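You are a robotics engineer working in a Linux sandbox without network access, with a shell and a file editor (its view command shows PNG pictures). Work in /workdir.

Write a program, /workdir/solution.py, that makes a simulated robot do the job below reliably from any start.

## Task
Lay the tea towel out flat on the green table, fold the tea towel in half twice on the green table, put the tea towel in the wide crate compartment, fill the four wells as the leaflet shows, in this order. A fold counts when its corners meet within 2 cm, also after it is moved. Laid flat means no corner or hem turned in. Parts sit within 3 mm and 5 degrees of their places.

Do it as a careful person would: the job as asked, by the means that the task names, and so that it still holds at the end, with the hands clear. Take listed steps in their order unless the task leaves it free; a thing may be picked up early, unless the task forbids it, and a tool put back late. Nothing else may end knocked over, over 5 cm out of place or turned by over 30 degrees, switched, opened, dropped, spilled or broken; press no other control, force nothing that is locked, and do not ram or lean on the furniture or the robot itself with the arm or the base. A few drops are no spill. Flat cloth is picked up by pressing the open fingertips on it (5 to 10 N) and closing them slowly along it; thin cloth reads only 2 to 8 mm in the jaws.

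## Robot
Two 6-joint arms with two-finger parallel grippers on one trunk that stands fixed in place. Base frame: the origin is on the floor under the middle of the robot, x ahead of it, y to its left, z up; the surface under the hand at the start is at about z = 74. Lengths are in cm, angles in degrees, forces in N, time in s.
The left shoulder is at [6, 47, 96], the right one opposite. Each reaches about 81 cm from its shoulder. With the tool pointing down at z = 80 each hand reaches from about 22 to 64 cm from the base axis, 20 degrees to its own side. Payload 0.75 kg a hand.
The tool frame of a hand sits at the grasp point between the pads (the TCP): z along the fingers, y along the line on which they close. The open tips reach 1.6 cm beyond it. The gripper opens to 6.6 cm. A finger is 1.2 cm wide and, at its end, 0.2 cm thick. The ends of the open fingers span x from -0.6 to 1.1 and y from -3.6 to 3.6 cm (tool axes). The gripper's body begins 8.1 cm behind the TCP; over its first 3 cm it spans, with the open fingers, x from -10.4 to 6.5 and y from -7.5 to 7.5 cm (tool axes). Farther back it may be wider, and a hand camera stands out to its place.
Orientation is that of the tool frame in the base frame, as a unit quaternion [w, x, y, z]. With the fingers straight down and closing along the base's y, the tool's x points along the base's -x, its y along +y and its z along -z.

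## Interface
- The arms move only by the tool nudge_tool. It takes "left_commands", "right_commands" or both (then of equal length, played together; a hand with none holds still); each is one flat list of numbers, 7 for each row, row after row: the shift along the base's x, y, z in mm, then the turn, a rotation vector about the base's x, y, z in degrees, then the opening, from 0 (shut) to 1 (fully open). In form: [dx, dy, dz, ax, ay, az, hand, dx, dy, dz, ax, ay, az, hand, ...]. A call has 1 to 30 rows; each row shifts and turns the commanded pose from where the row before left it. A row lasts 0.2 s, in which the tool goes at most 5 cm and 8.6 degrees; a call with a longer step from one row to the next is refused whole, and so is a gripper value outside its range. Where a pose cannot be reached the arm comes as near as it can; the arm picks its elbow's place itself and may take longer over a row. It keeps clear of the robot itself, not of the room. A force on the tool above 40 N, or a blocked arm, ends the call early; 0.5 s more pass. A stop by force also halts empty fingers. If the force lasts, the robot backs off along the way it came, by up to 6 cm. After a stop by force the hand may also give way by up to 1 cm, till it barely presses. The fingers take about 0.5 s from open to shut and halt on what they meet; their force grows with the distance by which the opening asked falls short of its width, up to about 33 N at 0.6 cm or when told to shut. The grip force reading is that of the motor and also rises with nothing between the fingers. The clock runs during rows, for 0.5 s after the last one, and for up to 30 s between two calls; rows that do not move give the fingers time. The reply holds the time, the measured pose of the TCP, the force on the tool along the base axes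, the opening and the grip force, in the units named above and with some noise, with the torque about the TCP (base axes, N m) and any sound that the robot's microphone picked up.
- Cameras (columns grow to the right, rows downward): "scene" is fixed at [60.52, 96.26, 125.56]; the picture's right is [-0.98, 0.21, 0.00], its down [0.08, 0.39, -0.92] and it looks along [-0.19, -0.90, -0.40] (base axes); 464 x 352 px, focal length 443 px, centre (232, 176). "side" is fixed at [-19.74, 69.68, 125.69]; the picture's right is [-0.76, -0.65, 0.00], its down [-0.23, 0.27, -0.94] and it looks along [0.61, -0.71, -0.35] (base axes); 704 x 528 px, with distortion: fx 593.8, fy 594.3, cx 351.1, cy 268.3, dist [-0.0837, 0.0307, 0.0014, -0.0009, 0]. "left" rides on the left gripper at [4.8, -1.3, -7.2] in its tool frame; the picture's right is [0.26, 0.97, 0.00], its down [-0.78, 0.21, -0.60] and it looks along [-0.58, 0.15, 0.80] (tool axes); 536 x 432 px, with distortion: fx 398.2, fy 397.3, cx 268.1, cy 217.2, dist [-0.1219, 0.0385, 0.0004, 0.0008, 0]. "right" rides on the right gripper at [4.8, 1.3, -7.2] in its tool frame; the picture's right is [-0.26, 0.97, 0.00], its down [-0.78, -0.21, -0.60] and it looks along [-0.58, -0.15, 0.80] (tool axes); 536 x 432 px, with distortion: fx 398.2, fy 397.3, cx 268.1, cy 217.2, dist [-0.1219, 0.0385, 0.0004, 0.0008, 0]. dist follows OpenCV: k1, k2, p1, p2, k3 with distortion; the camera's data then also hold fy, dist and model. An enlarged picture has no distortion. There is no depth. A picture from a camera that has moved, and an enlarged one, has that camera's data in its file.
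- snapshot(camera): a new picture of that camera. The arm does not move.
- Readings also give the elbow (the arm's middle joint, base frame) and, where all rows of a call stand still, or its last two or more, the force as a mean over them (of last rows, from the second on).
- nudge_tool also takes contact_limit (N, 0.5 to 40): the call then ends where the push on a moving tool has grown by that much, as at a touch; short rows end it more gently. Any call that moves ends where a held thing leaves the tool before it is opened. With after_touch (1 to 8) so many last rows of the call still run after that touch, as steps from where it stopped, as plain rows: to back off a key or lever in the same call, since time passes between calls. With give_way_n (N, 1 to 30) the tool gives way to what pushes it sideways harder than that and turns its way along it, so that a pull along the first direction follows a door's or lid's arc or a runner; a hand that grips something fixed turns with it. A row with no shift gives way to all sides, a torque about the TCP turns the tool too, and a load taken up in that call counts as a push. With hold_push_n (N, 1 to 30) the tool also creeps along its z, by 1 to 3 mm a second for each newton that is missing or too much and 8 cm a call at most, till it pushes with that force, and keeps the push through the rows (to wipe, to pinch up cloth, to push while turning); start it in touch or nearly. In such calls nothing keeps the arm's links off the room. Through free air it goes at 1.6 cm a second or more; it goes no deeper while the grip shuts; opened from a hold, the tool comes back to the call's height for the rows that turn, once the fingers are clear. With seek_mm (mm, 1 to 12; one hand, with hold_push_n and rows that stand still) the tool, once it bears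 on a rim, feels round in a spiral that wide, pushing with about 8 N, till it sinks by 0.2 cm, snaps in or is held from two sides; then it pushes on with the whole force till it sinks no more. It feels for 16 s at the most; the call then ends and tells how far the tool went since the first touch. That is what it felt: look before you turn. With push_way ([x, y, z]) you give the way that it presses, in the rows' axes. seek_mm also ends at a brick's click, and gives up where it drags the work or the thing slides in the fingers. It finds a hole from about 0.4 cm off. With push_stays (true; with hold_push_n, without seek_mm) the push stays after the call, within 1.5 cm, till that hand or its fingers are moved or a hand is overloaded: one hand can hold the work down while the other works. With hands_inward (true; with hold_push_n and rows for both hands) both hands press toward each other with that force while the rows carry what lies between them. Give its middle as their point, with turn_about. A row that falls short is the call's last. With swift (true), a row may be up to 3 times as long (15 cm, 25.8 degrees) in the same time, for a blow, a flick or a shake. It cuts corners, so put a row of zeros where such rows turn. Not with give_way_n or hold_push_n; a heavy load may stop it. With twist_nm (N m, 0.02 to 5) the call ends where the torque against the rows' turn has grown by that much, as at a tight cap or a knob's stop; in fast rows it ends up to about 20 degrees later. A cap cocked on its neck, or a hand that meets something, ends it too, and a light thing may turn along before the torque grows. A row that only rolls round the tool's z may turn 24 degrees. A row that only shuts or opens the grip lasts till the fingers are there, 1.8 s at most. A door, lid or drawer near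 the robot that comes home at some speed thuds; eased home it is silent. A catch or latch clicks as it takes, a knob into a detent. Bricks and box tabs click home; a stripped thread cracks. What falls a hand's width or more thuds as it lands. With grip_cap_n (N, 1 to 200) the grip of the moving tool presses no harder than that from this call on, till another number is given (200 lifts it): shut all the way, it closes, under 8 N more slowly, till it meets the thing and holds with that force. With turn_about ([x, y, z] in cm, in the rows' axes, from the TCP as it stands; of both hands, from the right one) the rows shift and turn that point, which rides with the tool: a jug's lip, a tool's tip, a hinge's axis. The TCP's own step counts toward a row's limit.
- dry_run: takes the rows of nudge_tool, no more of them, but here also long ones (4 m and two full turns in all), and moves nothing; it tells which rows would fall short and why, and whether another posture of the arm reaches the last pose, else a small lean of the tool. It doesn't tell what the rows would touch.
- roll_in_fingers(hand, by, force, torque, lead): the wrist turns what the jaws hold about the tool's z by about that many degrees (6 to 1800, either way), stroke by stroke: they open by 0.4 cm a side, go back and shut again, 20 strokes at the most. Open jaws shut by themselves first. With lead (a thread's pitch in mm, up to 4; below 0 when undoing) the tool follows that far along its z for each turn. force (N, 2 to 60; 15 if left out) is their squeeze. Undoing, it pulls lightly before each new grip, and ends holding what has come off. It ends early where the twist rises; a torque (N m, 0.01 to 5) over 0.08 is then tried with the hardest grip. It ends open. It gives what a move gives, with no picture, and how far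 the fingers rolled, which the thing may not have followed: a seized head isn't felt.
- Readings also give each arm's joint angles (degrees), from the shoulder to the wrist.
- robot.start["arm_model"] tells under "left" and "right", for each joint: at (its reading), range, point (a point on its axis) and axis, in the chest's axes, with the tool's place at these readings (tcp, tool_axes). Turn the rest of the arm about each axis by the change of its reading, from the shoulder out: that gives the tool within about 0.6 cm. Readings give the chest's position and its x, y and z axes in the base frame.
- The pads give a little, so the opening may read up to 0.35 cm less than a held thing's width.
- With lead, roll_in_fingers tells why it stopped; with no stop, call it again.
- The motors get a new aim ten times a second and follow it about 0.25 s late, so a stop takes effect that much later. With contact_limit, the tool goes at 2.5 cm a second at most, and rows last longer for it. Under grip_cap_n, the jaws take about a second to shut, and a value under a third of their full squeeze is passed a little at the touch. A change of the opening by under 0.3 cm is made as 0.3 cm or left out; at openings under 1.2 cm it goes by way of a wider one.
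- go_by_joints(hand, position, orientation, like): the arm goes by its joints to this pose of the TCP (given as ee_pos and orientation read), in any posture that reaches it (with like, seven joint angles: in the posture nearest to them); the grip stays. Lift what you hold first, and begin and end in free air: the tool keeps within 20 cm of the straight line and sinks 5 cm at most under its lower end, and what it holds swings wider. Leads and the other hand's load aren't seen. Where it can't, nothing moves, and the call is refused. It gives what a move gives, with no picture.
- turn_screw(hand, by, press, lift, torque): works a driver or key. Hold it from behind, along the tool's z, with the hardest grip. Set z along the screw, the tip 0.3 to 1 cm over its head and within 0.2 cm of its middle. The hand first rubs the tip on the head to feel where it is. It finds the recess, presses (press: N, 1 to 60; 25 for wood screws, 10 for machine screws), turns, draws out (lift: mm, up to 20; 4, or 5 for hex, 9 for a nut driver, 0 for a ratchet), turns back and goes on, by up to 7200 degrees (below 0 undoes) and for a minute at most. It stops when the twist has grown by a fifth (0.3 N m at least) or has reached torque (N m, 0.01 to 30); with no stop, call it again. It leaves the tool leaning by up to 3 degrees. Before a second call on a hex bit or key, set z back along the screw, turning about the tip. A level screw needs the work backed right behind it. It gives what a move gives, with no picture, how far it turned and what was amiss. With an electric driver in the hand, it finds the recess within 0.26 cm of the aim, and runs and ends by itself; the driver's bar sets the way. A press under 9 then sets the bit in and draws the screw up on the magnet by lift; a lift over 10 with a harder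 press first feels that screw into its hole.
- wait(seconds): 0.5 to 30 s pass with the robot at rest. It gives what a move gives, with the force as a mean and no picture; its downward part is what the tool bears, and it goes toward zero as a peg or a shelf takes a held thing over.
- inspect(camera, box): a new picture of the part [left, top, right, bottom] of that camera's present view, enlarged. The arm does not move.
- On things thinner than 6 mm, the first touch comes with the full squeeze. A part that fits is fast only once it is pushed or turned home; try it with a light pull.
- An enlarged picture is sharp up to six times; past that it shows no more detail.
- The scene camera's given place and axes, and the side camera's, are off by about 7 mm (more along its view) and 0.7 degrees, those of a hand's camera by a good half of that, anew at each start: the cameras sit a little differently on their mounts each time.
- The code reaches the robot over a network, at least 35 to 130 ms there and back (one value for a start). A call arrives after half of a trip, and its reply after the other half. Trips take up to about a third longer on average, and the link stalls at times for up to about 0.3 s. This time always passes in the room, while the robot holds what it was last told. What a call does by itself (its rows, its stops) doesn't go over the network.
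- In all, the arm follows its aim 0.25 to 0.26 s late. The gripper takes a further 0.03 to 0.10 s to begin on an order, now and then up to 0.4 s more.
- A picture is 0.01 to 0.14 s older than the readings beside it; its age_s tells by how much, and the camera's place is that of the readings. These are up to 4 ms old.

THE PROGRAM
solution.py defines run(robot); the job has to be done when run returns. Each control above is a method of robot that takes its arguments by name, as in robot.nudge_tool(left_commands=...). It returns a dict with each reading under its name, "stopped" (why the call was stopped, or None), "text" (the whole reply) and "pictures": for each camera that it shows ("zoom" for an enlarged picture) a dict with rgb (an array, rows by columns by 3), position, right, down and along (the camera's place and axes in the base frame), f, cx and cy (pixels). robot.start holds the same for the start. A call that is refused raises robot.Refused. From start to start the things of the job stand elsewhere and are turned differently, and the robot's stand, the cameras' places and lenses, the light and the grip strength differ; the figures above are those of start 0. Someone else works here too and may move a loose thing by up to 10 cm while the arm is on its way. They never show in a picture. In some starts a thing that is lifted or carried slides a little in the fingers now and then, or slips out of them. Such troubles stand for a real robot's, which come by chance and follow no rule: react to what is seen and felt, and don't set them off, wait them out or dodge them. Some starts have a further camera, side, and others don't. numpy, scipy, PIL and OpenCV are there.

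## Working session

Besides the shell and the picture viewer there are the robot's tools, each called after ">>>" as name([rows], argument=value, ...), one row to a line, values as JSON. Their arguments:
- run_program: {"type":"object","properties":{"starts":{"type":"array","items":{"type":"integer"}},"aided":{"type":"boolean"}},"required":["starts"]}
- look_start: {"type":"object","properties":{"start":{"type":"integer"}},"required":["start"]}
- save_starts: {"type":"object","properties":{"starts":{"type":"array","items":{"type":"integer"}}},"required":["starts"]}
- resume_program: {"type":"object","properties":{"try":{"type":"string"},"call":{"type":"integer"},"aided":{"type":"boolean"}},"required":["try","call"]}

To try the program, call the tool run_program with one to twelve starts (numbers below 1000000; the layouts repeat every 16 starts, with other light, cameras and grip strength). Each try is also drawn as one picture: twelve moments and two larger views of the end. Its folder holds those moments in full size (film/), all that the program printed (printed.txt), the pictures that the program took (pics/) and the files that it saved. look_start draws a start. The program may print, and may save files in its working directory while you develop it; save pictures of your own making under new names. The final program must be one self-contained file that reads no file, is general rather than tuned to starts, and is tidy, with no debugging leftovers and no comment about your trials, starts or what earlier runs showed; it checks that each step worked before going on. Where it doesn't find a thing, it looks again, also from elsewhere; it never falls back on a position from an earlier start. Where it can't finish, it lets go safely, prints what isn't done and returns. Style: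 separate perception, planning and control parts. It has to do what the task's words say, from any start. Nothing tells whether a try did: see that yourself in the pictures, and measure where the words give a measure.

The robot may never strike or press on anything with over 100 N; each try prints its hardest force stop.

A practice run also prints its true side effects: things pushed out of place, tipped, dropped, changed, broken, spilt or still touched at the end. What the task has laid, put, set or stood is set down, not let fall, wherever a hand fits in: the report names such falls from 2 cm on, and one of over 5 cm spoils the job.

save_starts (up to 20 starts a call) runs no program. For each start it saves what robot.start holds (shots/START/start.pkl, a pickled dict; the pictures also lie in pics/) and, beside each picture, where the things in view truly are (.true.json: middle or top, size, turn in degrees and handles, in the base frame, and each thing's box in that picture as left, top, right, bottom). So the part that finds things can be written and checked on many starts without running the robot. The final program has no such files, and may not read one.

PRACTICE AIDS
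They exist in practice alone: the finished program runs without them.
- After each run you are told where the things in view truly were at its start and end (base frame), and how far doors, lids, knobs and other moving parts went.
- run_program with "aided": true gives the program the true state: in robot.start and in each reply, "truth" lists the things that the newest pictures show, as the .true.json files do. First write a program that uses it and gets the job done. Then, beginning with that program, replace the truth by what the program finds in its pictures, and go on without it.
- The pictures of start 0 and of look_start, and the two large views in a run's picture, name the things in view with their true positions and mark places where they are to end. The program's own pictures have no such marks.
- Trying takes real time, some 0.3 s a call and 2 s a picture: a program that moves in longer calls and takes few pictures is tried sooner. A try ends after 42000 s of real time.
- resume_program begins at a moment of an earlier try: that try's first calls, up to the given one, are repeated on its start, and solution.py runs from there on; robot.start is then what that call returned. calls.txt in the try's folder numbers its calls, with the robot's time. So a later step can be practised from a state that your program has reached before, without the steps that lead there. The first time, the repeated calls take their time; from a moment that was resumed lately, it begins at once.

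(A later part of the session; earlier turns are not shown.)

```bash
cd /workdir; cat src/f_plan.py
```

```text
# ======================================================================================
# Planning
# ======================================================================================

CAMERA_PLACE = {"left": np.array([4.8, -1.3, -7.2]), "right": np.array([4.8, 1.3, -7.2])}
# The line of sight through the middle of the gap that the open fingers leave.
CAMERA_SIGHT = {"left": unit([-0.46, 0.15, 0.89]), "right": unit([-0.46, -0.15, 0.89])}
FINGERTIP = np.array([0.25, 0.0, TIP_REACH])
CRUISE_Z = 87.0
CREASE_SHIFT, CREASE_INSET = 0.35, 2.6
HOME = {h: Pose(np.array([33.0, 38.0 * SIDE[h], 100.0]), tool_axes()) for h in HANDS}


def viewing_pose(hand, target, distance, R):
    return Pose(np.asarray(target, float) - R @ (CAMERA_SIGHT[hand] * distance + CAMERA_PLACE[hand]), R)


# Looks over the whole table from varied postures: x and y looked at, distance, yaw, pitch, roll.
SURVEY = {
    "left": [(37, 36, 46, 0, -20, 0), (62, 34, 46, 15, 4, 0), (58, 14, 46, -20, 8, -14), (48, 38, 34, -95, -14, 10),
             (34, 12, 38, -50, -20, 6), (46, -2, 40, -25, -2, -16), (48, 0, 32, -60, 8, 0), (46, -4, 44, -95, -4, 18),
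             (44, -36, 60, -75, 26, 8), (62, -26, 56, -50, 30, -10)],
    "right": [(38, -8, 44, 25, -14, 16), (46, -8, 32, 45, 10, 0), (48, -8, 42, 75, 0, -6), (44, -34, 30, 80, -6, -14),
              (44, -46, 36, 50, -14, 10), (46, -44, 44, 0, -10, 0), (46, -48, 40, -40, -4, -14), (44, -46, 28, 10, 0, -14),
              (66, -42, 44, 0, 26, 0), (62, -34, 46, 10, 16, 14)],
}


def survey_poses():
    return [{h: viewing_pose(h, (x, y, TABLE_Z + 2), distance, tool_axes(*angles))
             for h, (x, y, distance, *angles) in zip(HANDS, looks)} for looks in zip(*(SURVEY[h] for h in HANDS))]


def tip_pose(tip, R):
    return Pose(np.asarray(tip, float) - R @ FINGERTIP, R)


def tip_of(pose):
    return pose.p + pose.R @ FINGERTIP


def reaching(arm, tip, R, margin=3.0):
    """The fingertips at a point, the tool leaned from the axes R as little as reach demands."""
    axis = at_height(-across(unit((tip - arm.shoulder)[:2])), 0.0)
    for lean in range(0, 100, 2):
        pose = tip_pose(tip, turn_matrix(axis * lean) @ R)
        if arm.inverse(pose, margin) is not None:
            return pose
    raise Failure(f"the {arm.hand} hand cannot reach {np.round(tip)}")


# ---- keeping clear

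class Block:
    """An obstacle: a box on the table whose near face may lean back."""

    def __init__(self, centre, yaw, half, top, slope=0.0):
        u, v, foot = at_height(along(yaw), 0.0), at_height(along(yaw + 90), 0.0), at_height(centre, TABLE_Z)
        self.normals = np.array([u, v, -v, unit(UP * slope - u), UP])
        faces = [foot + u * half[0], foot + v * half[1], foot - v * half[1], foot - u * half[0], UP * top]
        self.offsets = (self.normals * faces).sum(1)

    def distance(self, points):
        beyond = points @ self.normals.T - self.offsets
        return norm(np.maximum(beyond, 0)) + np.minimum(beyond.max(-1), 0)


STAND = Block((0, 0), 0, (20, 100), 83.0)
# Balls that cover the gripper's body: x, y, z in the tool frame, and radius.
GRIPPER_BALLS = np.array([(0, 5.3, -10, 2.6), (0, -5.3, -10, 2.6), (0, 0, -11, 3.6), (-7.2, 0, -10.5, 3.3),
                          (-7.5, 0, -13.5, 3.3), (4.6, 0, -9, 2.6), (0, 0, -15.5, 4), (0, 0, -20, 4)])


def arm_balls(arm, q, width):
    """Centres and radii of balls that cover a hand and its forearm."""
    tool, (elbow, wrist) = arm.forward(q), arm.links(q)[4:]
    fingers = [(0.25, side * (width / 2 + h / 4), TIP_REACH - h, 0.6 + h / 4) for side in (1, -1) for h in (0.7, 2, 4, 6.5)]
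    local = np.vstack([fingers, GRIPPER_BALLS])
    forearm = wrist + np.outer([0.2, 0.4, 0.6, 0.8], elbow - wrist)
    return np.vstack([tool.p + local[:, :3] @ tool.R.T, forearm]), np.r_[local[:, 3], [3.6] * 4]


def gap_to_blocks(balls, blocks):
    return min((block.distance(balls[0]) - balls[1]).min() for block in blocks)


def gap_between(a, b):
    return (norm(a[0][:, None] - b[0]) - a[1][:, None] - b[1]).min()


def joint_tracks(routes):
    """Fine steps through each hand's list of joint angles, with the hands in step."""
    counts = 1 + np.max([abs(np.diff(route, axis=0)).max(1) for route in routes.values()], axis=0) // 3
    times = np.concatenate([[0]] + [i + np.arange(1, n + 1) / n for i, n in enumerate(counts)])
    return {h: np.array([np.interp(times, np.arange(len(route)), q) for q in np.transpose(route)]).T
            for h, route in routes.items()}


def plan_travel(arms, now, ends, blocks):
    """Joint tracks, stage by stage, that take hands over the things and past each other."""
    def over(hand, q, z):
        pose = arms[hand].forward(q)
        if pose.p[2] >= z:
            return q
        return arms[hand].inverse(reaching(arms[hand], tip_of(raised(pose, z - pose.p[2])), pose.R, -2), -2)

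    def gap(state, moving):
        balls = {h: arm_balls(arms[h], state[h], JAW_SPAN) for h in HANDS}
        return min([gap_between(*balls.values())]
                   + [gap_to_blocks(balls[h], blocks) for h in moving if balls[h][0][0, 2] > CRUISE_Z - 4])

    def expand(stages, z):
        state, tracks, least = dict(now), [], 9.0
        for stage in stages:
            routes = {h: [state[h], over(h, state[h], z), over(h, q, z), q] for h, q in stage.items()}
            tracks.append(joint_tracks(routes))
            for i in range(2, len(next(iter(tracks[-1].values()))), 2):
                state.update({h: track[i] for h, track in tracks[-1].items()})
                least = min(least, gap(state, stage))
            state.update(stage)
        return least, tracks

    home = {h: arms[h].inverse(HOME[h]) for h in HANDS}
    singly = [{h: q} for h, q in ends.items()]
    aside = [{h: home[h]} for h in HANDS]
    orders = [[ends], singly, singly[::-1]] if len(ends) == 2 else [[ends], [dict(home, **ends)]]
    orders += [[step, ends] for step in aside] + [[home, ends], aside + singly, aside[::-1] + singly[::-1]]
    best = (-math.inf, None)
    for z, stages in itertools.product((CRUISE_Z, CRUISE_Z + 8), orders):
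        best = max(best, expand(stages, z), key=lambda plan: round(plan[0], 1))
        if best[0] >= 1.0:
            break
    if best[0] < min(0.0, gap(now, HANDS)) - 1.0:
        raise Failure("there is no free way for the hands")
    return best[1]


def plan_look(arm, spot, distance, blocks, least_pitch=-24):
    """A clear pose from which a hand's camera looks at a spot as steeply as reach allows."""
    bearing = heading(spot[:2] - arm.shoulder[:2])
    for farther, pitch, swing in itertools.product(range(0, 31, 6), range(least_pitch, 49, 4), (0, -30, 30)):
        pose = viewing_pose(arm.hand, at_height(spot, TABLE_Z), distance + farther, tool_axes(bearing + swing, pitch))
        q = arm.inverse(pose, 2)
        if q is not None and pose.p[2] > CRUISE_Z - 2 and gap_to_blocks(arm_balls(arm, q, JAW_SPAN), blocks) > 2:
            return pose
    raise Failure(f"the {arm.hand} hand cannot look at {np.round(spot)}")


def plan_looks(arms, spots, distance, blocks):
    """Viewing poses for one hand or both, slanted enough to keep them apart."""
    for least_pitch in range(-24, 25, 8):
        poses = {h: plan_look(arms[h], np.asarray(spot), distance, blocks, least_pitch) for h, spot in spots.items()}
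        balls = [arm_balls(arms[h], arms[h].inverse(pose), JAW_SPAN) for h, pose in poses.items()]
        if len(balls) == 1 or gap_between(*balls) > 4:
            break
    return poses


# ---- sharing out the table

class Layout:
    """Where on the table the work is done."""

    def __init__(self, near_edge, left_edge, crate):
        self.near_edge, self.left_edge = near_edge, left_edge
        self.shift = max(0.0, near_edge - 23.5)
        crate_side = crate.p[1] + CRATE_SIZE[1] / 2
        self.hanging = np.array([44 + self.shift, max(-11.0, crate_side + 8.5)])
        self.towel_y = max(-3.0, crate_side + 31.5)
        self.lane_x = 38.0
        self.packet = np.array([41.0, 2.0])
        self.handovers = np.array([[32, 0], [30, -4], [36, 0]]) + [self.shift, 0]
        self.clearings = np.array([[44, 16], [42, 26], [46, 6]])

    def room_from_towel(self, xy):
        """How far a place is from everything that the towel sweeps over."""
        x, y = xy[..., 0] - self.shift, xy[..., 1]
        return np.maximum(x - 67, np.minimum(x - 50, y - self.towel_y - 24.5))

    def parking_places(self, shoulder, taken):
        """Free places out of the towel's way, the handiest first."""
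        grid = np.array(list(itertools.product(np.arange(50, 78, 0.5), np.arange(self.left_edge - 4.5, 10, -0.5))))
        grid = grid[(self.room_from_towel(grid) > 3.5) & np.all([norm(grid - xy[:2]) > 7.5 for xy in taken], axis=0)]
        return grid[np.argsort(norm(grid - shoulder[:2]))]


def block_of(solid, pose):
    """The obstacle that a thing is."""
    yaw = heading(max(pose.R.T[:2], key=lambda axis: norm(axis[:2])))
    extent = solid.points @ pose.R.T @ rot(2, yaw)
    slope = LEAFLET_SIZE[0] / 2 / LEAFLET_SIZE[2] if solid is LEAFLET else 0.0
    return Block(pose.p, yaw, extent[:, :2].max(0), pose.p[2] + extent[:, 2].max(), slope)


# ---- pinching, sliding and carrying cloth

class Pinch:
    """One fingertip stands on the cloth at a spot, the other a width out from it, and they shut.

    With sweep 1 only the outer finger moves; with sweep 0 they meet in the middle.  The inner
    one stands a step higher, and the cloth is later to be turned by the angle goal.
    """

    def __init__(self, arm, spot, out, width, yaw, pitch, goal, sweep=1.0, step=0.0):
        self.arm, self.spot, self.out, self.width, self.yaw, self.pitch = arm, spot, out, width, yaw, pitch
        self.goal, self.sweep, self.step = goal, sweep, step
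        self.turn = 0.0
        self.inset = np.zeros(2)

    def pose(self, width, z):
        """The hand with the jaws that wide and the outer fingertip at the height z."""
        slope = self.step / max(width + 0.2, 1.5)
        R = turn_matrix(at_height(across(self.out), 0.0) * math.degrees(math.asin(slope))) @ tool_axes(self.yaw, self.pitch)
        middle = self.spot + self.out * (self.width - self.sweep * (self.width - width)) / 2
        return tip_pose(at_height(middle, z + (width / 2 + 0.1) * slope + 0.6 * abs(R[2, 0])), R)

    @cached_property
    def balls(self):
        """The room that the hand takes when it has lifted the cloth."""
        return arm_balls(self.arm, self.arm.inverse(self.pose(0.4, TABLE_Z + 2.5)), 0.4)

    def carried(self, tip, turn=None):
        """The hand with the pinched spot at a point, turned about the vertical since the pinch."""
        return reaching(self.arm, tip, tool_axes(self.yaw + (self.turn if turn is None else turn)))


def pinch_options(arm, spot, out, width, goal, blocks, **kind):
    """The ways to make a pinch, with their costs."""
    bearing = heading(spot - arm.shoulder[:2])
    for flip in (90, -90):
        yaw = bearing + wrap(heading(out) + flip - bearing)
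        for pitch in sorted(range(-36, 46, 3), key=abs):
            pinch = Pinch(arm, spot, out, width, yaw, pitch, goal, **kind)
            joints = [arm.inverse(pinch.pose(w, TABLE_Z + z), 2) for w in (width, 0.4) for z in (0, 2.5)]
            if all(q is not None for q in joints) and gap_to_blocks(arm_balls(arm, joints[0], width), blocks) > 0.5:
                roll = max(abs(yaw - bearing), abs(yaw + goal - bearing))
                yield abs(pitch) + 0.1 * roll + 2 * max(0, roll - 135), pinch
                break


def cheapest(options, what):
    options = list(options)
    if not options:
        raise Failure(f"there is no way to {what}")
    return min(options, key=lambda option: option[0])[1]


def corner_pinches(arm, corner, angle, slant, depth, blocks):
    """Pinches after which the corner's hem a is to head along an angle, with their costs.

    The best shuts across that hem at slant 1, and along the diagonal at slant 0.
    """
    for share in np.linspace(-1, 1, 7):
        out = along(heading(-corner.a - corner.b) + 45 * share * np.sign(across(corner.a) @ corner.b))
        spot = corner.p + (corner.a if share > 0 else corner.b) * 2.2 * abs(share) - out * depth
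        for cost, pinch in pinch_options(arm, spot, out, depth + 1.4, wrap(angle - heading(corner.a)), blocks):
            pinch.inset = np.array([corner.a, corner.b]) @ (spot - corner.p)
            yield cost + 14 * abs(share - slant), pinch


def plan_hem_pinches(arms, hem, depth, blocks):
    """Pinches on both corners of a hem that keep the hands apart."""
    angle = 90 if hem.long else 180
    options = [corner_pinches(arms[h], hem.corners[h], angle + 180 * (h == "left"), float(hem.long or h == "right"),
                              depth, blocks) for h in HANDS]
    return cheapest(((a_cost + b_cost + 8 * max(0, 2 - gap_between(a.balls, b.balls)), {"left": a, "right": b})
                     for (a_cost, a), (b_cost, b) in itertools.product(*options)), "pinch the towel's corners")


def plan_crease_pinch(arm, quad, blocks):
    """A pinch that raises the flat towel's middle line near one end."""
    corner = quad.corners[2 if arm.hand == "left" else 1]
    crest = corner - quad.away * (TOWEL_WIDTH / 2 + CREASE_SHIFT) - quad.leftward * SIDE[arm.hand] * CREASE_INSET
    return cheapest(pinch_options(arm, crest - quad.away * 2.6, quad.away, 5.2, wrap(90 - heading(quad.leftward)),
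                                  blocks, sweep=0.0), "pinch the towel's middle")


def plan_packet_pinch(arm, quad, depth, turn, blocks):
    """A pinch that scoops up all four layers at the folded towel's open end."""
    spot = quad.ends["right"] + quad.leftward * depth
    pinch = cheapest(pinch_options(arm, spot, -quad.leftward, depth + 1.7, turn, blocks, step=0.4), "pinch the folded towel")
    pinch.inset = np.array([0.0, depth])
    return pinch


class Sheet:
    """The towel held by both hands a span apart, the left one along a heading from the right."""

    def __init__(self, pinches, span, angle):
        self.pinches, self.span, self.angle = pinches, span, angle

    def station(self, middle, span, angle, share):
        return {h: (middle + at_height(along(angle), 0.0) * span / 2 * SIDE[h], k.turn + (k.goal - k.turn) * share)
                for h, k in self.pinches.items()}

    def at(self, x, y, height):
        return self.station(np.array([x, y, TABLE_Z + height]), self.span, self.angle, 1.0)

    def hoisted(self, tips, x, y, height):
        """Stations that lift the towel from where the fingertips are, and turn it on the way."""
        start, gap = (tips["left"] + tips["right"]) / 2, (tips["left"] - tips["right"])[:2]
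        way, span = np.array([x, y, TABLE_Z + height]) - start, min(norm(gap), self.span)
        return [self.station(start + way * [t * t, t * t, min(1, 1.3 * t)], span + (self.span - span) * min(1, 1.6 * t),
                             heading(gap) + wrap(self.angle - heading(gap)) * t, t) for t in np.linspace(0.1, 1, 10)]


def plan_pull(arms, towel, hem, near_edge):
    """By how much the towel has to slide for both hands to reach a hem's corners."""
    def beyond_reach(shifts):
        return np.max([norm(hem.corners[h].p + shifts - arms[h].shoulder[:2]) - 60 for h in HANDS], axis=0)

    if beyond_reach(np.zeros(2)) < 5:
        return np.zeros(2)
    nearest = min(0.0, near_edge + 4 - towel.points[:, 0].min())
    shifts = np.array(list(itertools.product(np.arange(nearest, 10), range(-25, 26))))
    return shifts[np.argmin(norm(shifts) + 4 * np.maximum(beyond_reach(shifts), 0))]


def leading_spot(towel, way):
    """The spot well inside the towel's outline from which it is best pulled along that way."""
    spots = towel.points - towel.outward * 3.6
    spots = spots[norm(spots[:, None] - towel.points).min(1) > 3.2]
    if len(spots) == 0:
        return towel.centre
    return spots[np.argmax((spots - towel.centre) @ way - abs((spots - towel.centre) @ across(way)))]


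def plan_skid(arm, start, end, yaws, z):
    """Poses that take the fingertips along the table, turning from one yaw to the other."""
    count = 3 + int(max(norm(end - start) / 1.6, abs(yaws[1] - yaws[0]) / 5))
    for pitch in sorted(range(-36, 46, 3), key=abs):
        height = z + 0.6 * abs(math.sin(math.radians(pitch)))
        poses = [tip_pose(at_height(xy, height), tool_axes(yaw, pitch))
                 for xy, yaw in zip(np.linspace(start, end, count), np.linspace(*yaws, count))]
        if all(arm.inverse(raised(pose, lift), 2) is not None for pose in poses for lift in (0, 3)):
            return poses
    raise Failure(f"the {arm.hand} hand cannot slide the towel")


def plan_towel_slide(arms, towel, pull):
    """The hand that slides the heaped towel by as much of the pull as it can, and its poses."""
    start = leading_spot(towel, unit(pull))
    for end in (start + pull * share for share in (1.0, 0.8, 0.6, 0.4)):
        for hand in sorted(HANDS, key=lambda h: norm(np.array([start, end]) - arms[h].shoulder[:2]).max()):
            yaw = heading((start + end) / 2 - arms[hand].shoulder[:2])
            with contextlib.suppress(Failure):
                return hand, plan_skid(arms[hand], start, end, (yaw, yaw), TABLE_Z + 0.6)
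    raise Failure("the towel is out of reach")


class EndFold:
    """The poses of a hand that holds the strip's end by its faces and lays it on the other end."""

    def __init__(self, arm, end, way, depth):
        self.arm, self.end, self.way, self.depth = arm, end, way, depth

    def at(self, beyond, height, roll):
        """The fingertips so far along the strip from where they are to lay its end down, rolled as reach allows."""
        tip = at_height(self.end + self.way * (self.depth + beyond), TABLE_Z + height)
        poses = [tip_pose(tip, tool_axes(heading(self.way) - 90, 0, roll - less)) for less in range(0, 40, 2)]
        return next((pose for pose in poses if self.arm.inverse(pose, 1) is not None), poses[0])


# ---- carrying items

def moved_by(pose, local):
    return Pose(pose.p + pose.R @ local.p, pose.R @ local.R)


def standing(pose):
    return pose.R[2, 2] > 0.9


Grip = namedtuple("Grip", "tool width")


def grips_on(item, pose, for_well):
    """Ways to hold an item, as the tool's pose in its axes; a well needs an upright hand on the broad faces."""
    yaws = range(0, 360, 15 if item.round else 180 if for_well else 90)
    leans = [0] if for_well else range(-60, 61, 6) if standing(pose) else range(-132, 133, 6)
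    for R in itertools.starmap(tool_axes, itertools.product(yaws, leans)):
        width = item.size[0] if item.round else abs(R[:2, 1]) @ item.size[:2]
        if abs(pose.R[2] @ R[:, 1]) < (0.6 if item.round else 0.2) and pose.R[2] @ R[:, 2] < -0.6:
            if standing(pose):
                tip = UP * (item.size[2] / 2 - item.hold - 1.2 * (not for_well))
            else:
                tip = R[:, 2] * 0.8 + pose.R[2] * max(0, TABLE_Z + 1.3 - pose.p[2])
            yield Grip(tip_pose(tip, R), width)


def jaw_width(grip):
    return min(JAW_SPAN, grip.width + 2.6)


def pose_cost(arm, pose, width, blocks):
    """How awkward a pose for taking or leaving an item is; infinite if it is not clear or out of reach."""
    joints = [arm.inverse(p, 2) for p in (pose, drawn_back(pose, 7))]
    if any(q is None for q in joints):
        return math.inf
    centres, radii = arm_balls(arm, joints[0], width)
    gap = gap_to_blocks((centres, radii), blocks)
    heights = centres[:, 2] - radii - TABLE_Z
    if gap < 0.2 or heights[:8].min() < 0 or heights[8:].min() < 1:
        return math.inf
    roll = abs(joints[0][5] + joints[0][3] * math.cos(math.radians(joints[0][4])))
    return math.degrees(math.acos(np.clip(-pose.R[2, 2], -1, 1))) + 0.08 * roll + 2 * max(0, roll - 140) + 8 * max(0, 2 - gap)


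def item_gap(item, pose, blocks):
    return gap_to_blocks((pose.p + item.points @ pose.R.T, 0.0), blocks)


def plan_carry(arm, item, grip, start, goal, blocks):
    """Tool poses that take an item, as low as is clear, from over its start to over its goal."""
    tools = [moved_by(pose, grip.tool) for pose in (start, goal)]
    bearings = [heading(tool.p - arm.shoulder) for tool in tools]
    turn = np.diff([b + wrap(heading(tool.R[:, 1]) - 90 - b) for b, tool in zip(bearings, tools)])[0]
    for lift in (2.5, 5.5, 9.5):
        z = max(start.p[2] + lift, TABLE_Z + item.size.max() / 2 + lift)
        ends = Pose(at_height(start.p, z), start.R), Pose(at_height(goal.p, z), rot(2, -turn) @ goal.R)
        shares = np.linspace(0, 1, 3 + int(norm(goal.p - start.p) / 4 + abs(turn) / 25))
        poses = [Pose(pose.p, rot(2, turn * t) @ pose.R) for t in shares for pose in [blend(*ends, t)]]
        joints = [arm.inverse(moved_by(pose, grip.tool), 0) for pose in poses]
        if all(q is not None and gap_to_blocks(arm_balls(arm, q, grip.width), blocks) > 1 and item_gap(item, pose, blocks) > 0.8
               for q, pose in zip(joints, poses)) and abs(np.diff(joints, axis=0)).max() < 90:
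            return [moved_by(pose, grip.tool) for pose in poses]
    return None


def plan_move(arm, item, start, goals, blocks, for_well=False):
    """The handiest grip and goal for moving an item, or None."""
    grips = grips_on(item, start, for_well)
    picks = [(pose_cost(arm, moved_by(start, grip.tool), jaw_width(grip), blocks) + 2 * grip.width, grip) for grip in grips]
    goals = [goal for goal in goals if for_well or item_gap(item, goal, blocks) > 1]
    best = (math.inf, None)
    for pick_cost, grip in sorted(picks, key=lambda pick: pick[0]):
        for goal in goals if pick_cost < best[0] else []:
            cost = pick_cost + pose_cost(arm, moved_by(goal, grip.tool), grip.width + 1.2, blocks)
            if cost < best[0] and plan_carry(arm, item, grip, start, goal, blocks):
                best = (cost, (grip, goal))
    return best[1]


def standing_at(item, xy):
    return [item.resting(xy, yaw) for yaw in range(0, 360, 15)]


def lying_at(item, xy, pose, shoulder):
    """Poses in which an item that lies like this one has its top toward a shoulder, ready to be stood up."""
    turn = heading(shoulder[:2] - xy) - heading(pose.R[:, 2])
    return [item.resting(xy, turn + swing, pose.R) for swing in (0, -30, 30)]


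def plan_drag(arm, pose, toward, blocks):
    """Poses that draw an item, lying where it cannot be gripped, into the clear under the fingertips."""
    yaw, angle = heading(pose.p - arm.shoulder), heading(toward - pose.p[:2])
    ways = [np.linspace(pose.p, pose.p + at_height(along(angle + swing), 0.0) * 8, 6) for swing in (0, 30, -30, 60, -60)]
    way = max(ways, key=lambda way: min(4.5, gap_to_blocks((way[2:], 0.0), blocks)))
    return plan_skid(arm, way[0, :2], way[-1, :2], (yaw, yaw), 2 * pose.p[2] - TABLE_Z)


def seated_in(item, crate):
    """The item's poses in its well."""
    centre = at_height(crate.p + crate.R @ at_height(item.well, 0.0), CRATE_FLOOR_Z + item.size[2] / 2)
    return [Pose(centre, crate.R @ rot(2, yaw)) for yaw in (range(0, 360, 15) if item.round else (90, 270))]
```

```bash
cd /workdir; cat src/g_rig.py
```

```text
# ======================================================================================
# Control
# ======================================================================================

GRIP_FORCE = 15


class Rig:
    """Moves the hands to true poses, making up for joint errors, sag and friction."""

    ROW_TIME = 0.2

    def __init__(self, robot):
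        self.robot = robot
        self.reading = robot.start
        self.arms = {h: Arm(h, robot.start) for h in HANDS}
        self.blocks = [STAND]
        self.width = {h: JAW_SPAN for h in HANDS}
        self.push = {h: 0.0 for h in HANDS}
        self.goal, self.aim, self.drag, self.pivot = {}, {}, {}, {}
        for hand in HANDS:
            self.drag[hand] = np.zeros(6)
            self.resync(hand)

    # ---- readings

    def read_joints(self, hand):
        return np.array(self.reading[hand + "_joint angles"], float)[Arm.JOINTS]

    def joints(self, hand):
        q = self.read_joints(hand)
        return q + self.arms[hand].offset(q)

    def pose(self, hand):
        return self.arms[hand].forward(self.joints(hand))

    def opening(self, hand):
        return self.reading[hand + "_opening"]

    def force(self, hand):
        return np.array(self.reading[hand + "_force"], float)

    def look(self, hand):
        picture = self.robot.snapshot(camera=hand)["pictures"][hand]
        return View(picture, self.arms[hand], self.read_joints(hand), self.opening(hand))

    # ---- moving

    def aim_for(self, hand, q):
        """The pose to ask for so that the joints come to rest at the true angles q."""
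        arm = self.arms[hand]
        return arm.forward(q - arm.offset(q) - arm.rest_error(q, self.drag[hand], self.push[hand]))

    def resync(self, hand):
        """Take the motors' aim anew from where the hand rests."""
        self.goal[hand] = self.pivot[hand] = self.joints(hand)
        self.aim[hand] = self.aim_for(hand, self.goal[hand])

    def target(self, hand):
        """The true pose that the hand was last sent to."""
        return self.arms[hand].forward(self.goal[hand])

    def next_row(self, hand, q, width, push):
        """The row that takes the hand on to the joint angles q."""
        self.push[hand] = push
        moved = q - self.pivot[hand]
        self.drag[hand] = np.where(abs(moved) > 0.2, np.sign(moved), self.drag[hand])
        self.pivot[hand] = np.where(moved * self.drag[hand] > 0, q, self.pivot[hand])
        before, after = self.aim[hand], self.aim_for(hand, q)
        after = blend(before, after, 1 / max(1.0, pose_gap(before, after, 4.9, 8.4)))
        self.goal[hand], self.aim[hand], self.width[hand] = q, after, width
        return [*(after.p - before.p) * 10, *turn_vector(after.R @ before.R.T), min(1.0, width / JAW_SPAN)]

    def play(self, tracks, widths=None, pushes=None, **options):
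        """Run rows of joint angles, jaw widths and downward pushes per hand; False if cut short."""
        count = max(len(track) for track in tracks.values())
        for first in range(0, count, 30):
            commands = {}
            for hand, track in tracks.items():
                columns = track, (widths or {}).get(hand, [self.width[hand]]), (pushes or {}).get(hand, [0.0])
                rows = [self.next_row(hand, *(column[min(i, len(column) - 1)] for column in columns))
                        for i in range(first, min(first + 30, count))]
                commands[hand + "_commands"] = [float(x) for row in rows for x in row]
            self.reading = self.robot.nudge_tool(**commands, **options)
            if self.reading["stopped"] or "out of reach" in self.reading["text"]:
                for hand in tracks:
                    self.resync(hand)
                return False
        return True

    def track(self, hand, poses, counts, by_joints=False):
        """Joint angles row by row, from the hand's goal through the poses."""
        arm, track = self.arms[hand], []
        q, pose = self.goal[hand], self.target(hand)
        for goal, count in zip(poses, counts):
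            end = arm.inverse(goal, -6)
            for share in np.arange(1, count + 1) / count:
                if by_joints and end is not None:
                    track.append(q + (end - q) * share)
                else:
                    track.append(arm.inverse(blend(pose, goal, share), -6))
            if any(step is None for step in track) or (by_joints and abs(end - q).max() > 200):
                raise Failure(f"the {hand} hand cannot reach {np.round(goal.p)}")
            q, pose = end, goal
        return track

    def follow(self, fine, speed, widths=None, ease=True, calm=False, **options):
        """Run finely stepped joint tracks at speed cm/s; calm ones do not set hanging cloth swinging."""
        step, rows = min(speed * self.ROW_TIME, 3.6), 1e-6
        for hand, joints in fine.items():
            poses = [self.arms[hand].forward(q) for q in joints]
            gaps = [pose_gap(a, b, step, min(6.5, 2 + 2 * step)) for a, b in zip(poses, poses[1:])]
            rows = np.maximum(rows, np.maximum(gaps, abs(np.diff(joints, axis=0)).max(1) / 11))
        clock = np.r_[0, np.cumsum(rows)]
        times = np.linspace(0, clock[-1], math.ceil(clock[-1]) + 1)
        times = np.r_[times[1:-1], times[-1] - times[1] * np.array([0.35, 0.08] * (ease and not calm) + [0])]
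        times = np.pad(times, 3 * calm, constant_values=(0, times[-1]))
        window = np.ones(4) / 4 if calm else np.ones(1)
        tracks = {h: list(np.array([np.convolve(np.interp(times, clock, q), window, "valid") for q in joints.T]).T)
                  for h, joints in fine.items()}
        return self.play(tracks, {h: [w] for h, w in (widths or {}).items()}, **options)

    def move(self, paths, speed=15.0, by_joints=False, **options):
        """Move the hands together through their poses (one or a list per hand)."""
        paths = {h: [p] if isinstance(p, Pose) else list(p) for h, p in paths.items()}
        counts = np.max([[1 + int(pose_gap(a, b, 1.5, 4)) for a, b in zip([self.target(h)] + poses, poses)]
                         for h, poses in paths.items()], axis=0)
        fine = {h: np.array([self.goal[h]] + self.track(h, poses, counts, by_joints)) for h, poses in paths.items()}
        return self.follow(fine, speed, **options)

    def travel(self, goals, widths=None, speed=20.0, ease=True):
        """Take hands to poses by a free way; a hand that is in the way goes home."""
        ends = {h: self.arms[h].inverse(pose, -2) for h, pose in goals.items()}
        if any(q is None for q in ends.values()):
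            raise Failure("a hand cannot reach its goal")
        stages = plan_travel(self.arms, self.goal, ends, self.blocks)
        for stage in stages:
            last = stage is stages[-1]
            if not self.follow(stage, speed, widths, ease and last) and not last:
                raise Failure("a hand was stopped on its way")

    def settle(self, hands, tolerance=0.15, tries=3):
        """Correct what the hands, in free air, are still off their goals."""
        for _ in range(tries):
            goals = {h: self.goal[h] for h in hands if norm(self.pose(h).p - self.target(h).p) > tolerance}
            if not goals:
                return
            for hand in goals:
                self.resync(hand)
            self.play({h: [q, q] for h, q in goals.items()})

    def jaws(self, widths, rows=2, goals=None, **options):
        """Open or shut the jaws evenly over so many rows, while the hands go on to goals."""
        goals = {h: (goals or {}).get(h, raised(self.target(h), 0.02)) for h in widths}
        tracks = {h: self.track(h, [goals[h]], [rows + 1]) for h in widths}
        ramps = {h: np.linspace(self.width[h], w, rows + 1)[1:] for h, w in widths.items()}
        return self.play(tracks, ramps, **options)

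    def tips(self):
        return {h: tip_of(self.target(h)) for h in HANDS}

    # ---- cloth

    def press(self, poses, push):
        """Set the open fingertips down with a push; returns how far above their poses they stop."""
        self.move({h: raised(pose, 1.2) for h, pose in poses.items()}, 8)
        self.settle(poses, 0.2, 2)
        self.play({h: self.track(h, [pose, pose], [3, 3]) for h, pose in poses.items()}, None,
                  {h: [0, 0, 0, push / 2, push] for h in poses})
        return {h: float(np.clip(self.pose(h).p[2] - pose.p[2], -0.5, 0.8)) for h, pose in poses.items()}

    def pinch(self, pinches, push=7.0, rows=6):
        """Press the fingertips down, shut them along the table and lift them a little."""
        z = TABLE_Z + 0.2
        self.travel({h: k.pose(k.width, z + 4) for h, k in pinches.items()}, {h: k.width for h, k in pinches.items()}, ease=False)
        level = self.press({h: k.pose(k.width, z) for h, k in pinches.items()}, push)
        widths = {h: [*np.linspace(k.width, 0, rows + 1), 0, 0] for h, k in pinches.items()}
        tracks = {h: self.track(h, [k.pose(max(0.4, w), z + level[h]) for w in [k.width] + widths[h][:-1]], [1] * (rows + 3))
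                  for h, k in pinches.items()}
        self.play(tracks, widths, {h: [push] for h in pinches}, grip_cap_n=200)
        self.move({h: k.pose(0.4, z + 2.5) for h, k in pinches.items()}, 7, ease=False)

    def holds(self, hands, thickness=0.08):
        return all(self.opening(h) >= thickness for h in hands)

    def carry(self, pinches, stations, speed=None, **options):
        """Take pinched cloth through stations (a point and a turn per hand); one a row if no speed is given."""
        paths = {h: [k.carried(*station[h]) for station in stations] for h, k in pinches.items()}
        for hand, pinch in pinches.items():
            pinch.turn = stations[-1][hand][1]
        if speed:
            done = self.move(paths, speed, by_joints=True, **options)
        else:
            done = self.play({h: self.track(h, poses, [1] * len(poses), True) for h, poses in paths.items()})
        if not (done and self.holds(pinches)):
            raise Failure("the towel was lost or caught on its way")

    def let_go(self, pinches, width=3.5, rise=5.0):
        """Open the outer fingers only, and rise."""
        outs = {h: at_height(along(heading(k.out) + k.turn), 0.0) for h, k in pinches.items()}
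        tips = {h: self.tips()[h] + outs[h] * (width / 2 - 0.2) for h in pinches}
        self.jaws({h: width for h in pinches}, 4, {h: k.carried(tips[h]) for h, k in pinches.items()})
        self.move({h: k.carried(tips[h] + UP * rise) for h, k in pinches.items()}, 10, ease=False)

    def skid(self, hand, poses, width, push, hover=2.5):
        """Slide cloth over the table under the open fingertips."""
        self.travel(dict(HOME, **{hand: raised(poses[0], hover)}), {hand: width}, ease=False)
        level = self.press({hand: poses[0]}, push)[hand]
        self.play({hand: self.track(hand, [raised(pose, level) for pose in poses[1:] + poses[-1:]], [1] * len(poses))},
                  None, {hand: [push]})
        self.resync(hand)
        self.move({hand: raised(self.target(hand), hover + 0.5)}, 8, ease=False)

    def set_down_cloth(self):
        """Lower whatever cloth the hands hold, and open them."""
        for hand in HANDS:
            if self.width[hand] < 0.1:
                tip = self.tips()[hand]
                clear = min(block.distance(at_height(tip, TABLE_Z + 3)) for block in self.blocks) > 8
                low = at_height(tip, min(tip[2], TABLE_Z + (5 if clear else 12)))
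                self.move({hand: reaching(self.arms[hand], low, self.target(hand).R, -2)}, 12, by_joints=True)
                self.jaws({hand: JAW_SPAN})

    # ---- items

    def back_off(self, hand, way):
        """Draw the hand back along its fingers, if they are down among the things."""
        if tip_of(self.target(hand))[2] < CRUISE_Z - 3:
            self.move({hand: drawn_back(self.target(hand), way)}, 12, ease=False)

    def grip(self, hand, width):
        """Shut the jaws gently; True if they hold something about that wide."""
        self.jaws({hand: 0.0}, 2, grip_cap_n=GRIP_FORCE)
        self.play({hand: [self.goal[hand]] * 2})
        return abs(self.opening(hand) + 0.15 - width) < 0.5

    def feel_for_hole(self, hand):
        """Let the robot push the held thing down, feeling round for a hole."""
        self.reading = self.robot.nudge_tool(**{hand + "_commands": [0.0] * 7 * 3}, hold_push_n=5, seek_mm=6)
        self.push[hand] = 5.0
        self.resync(hand)
```

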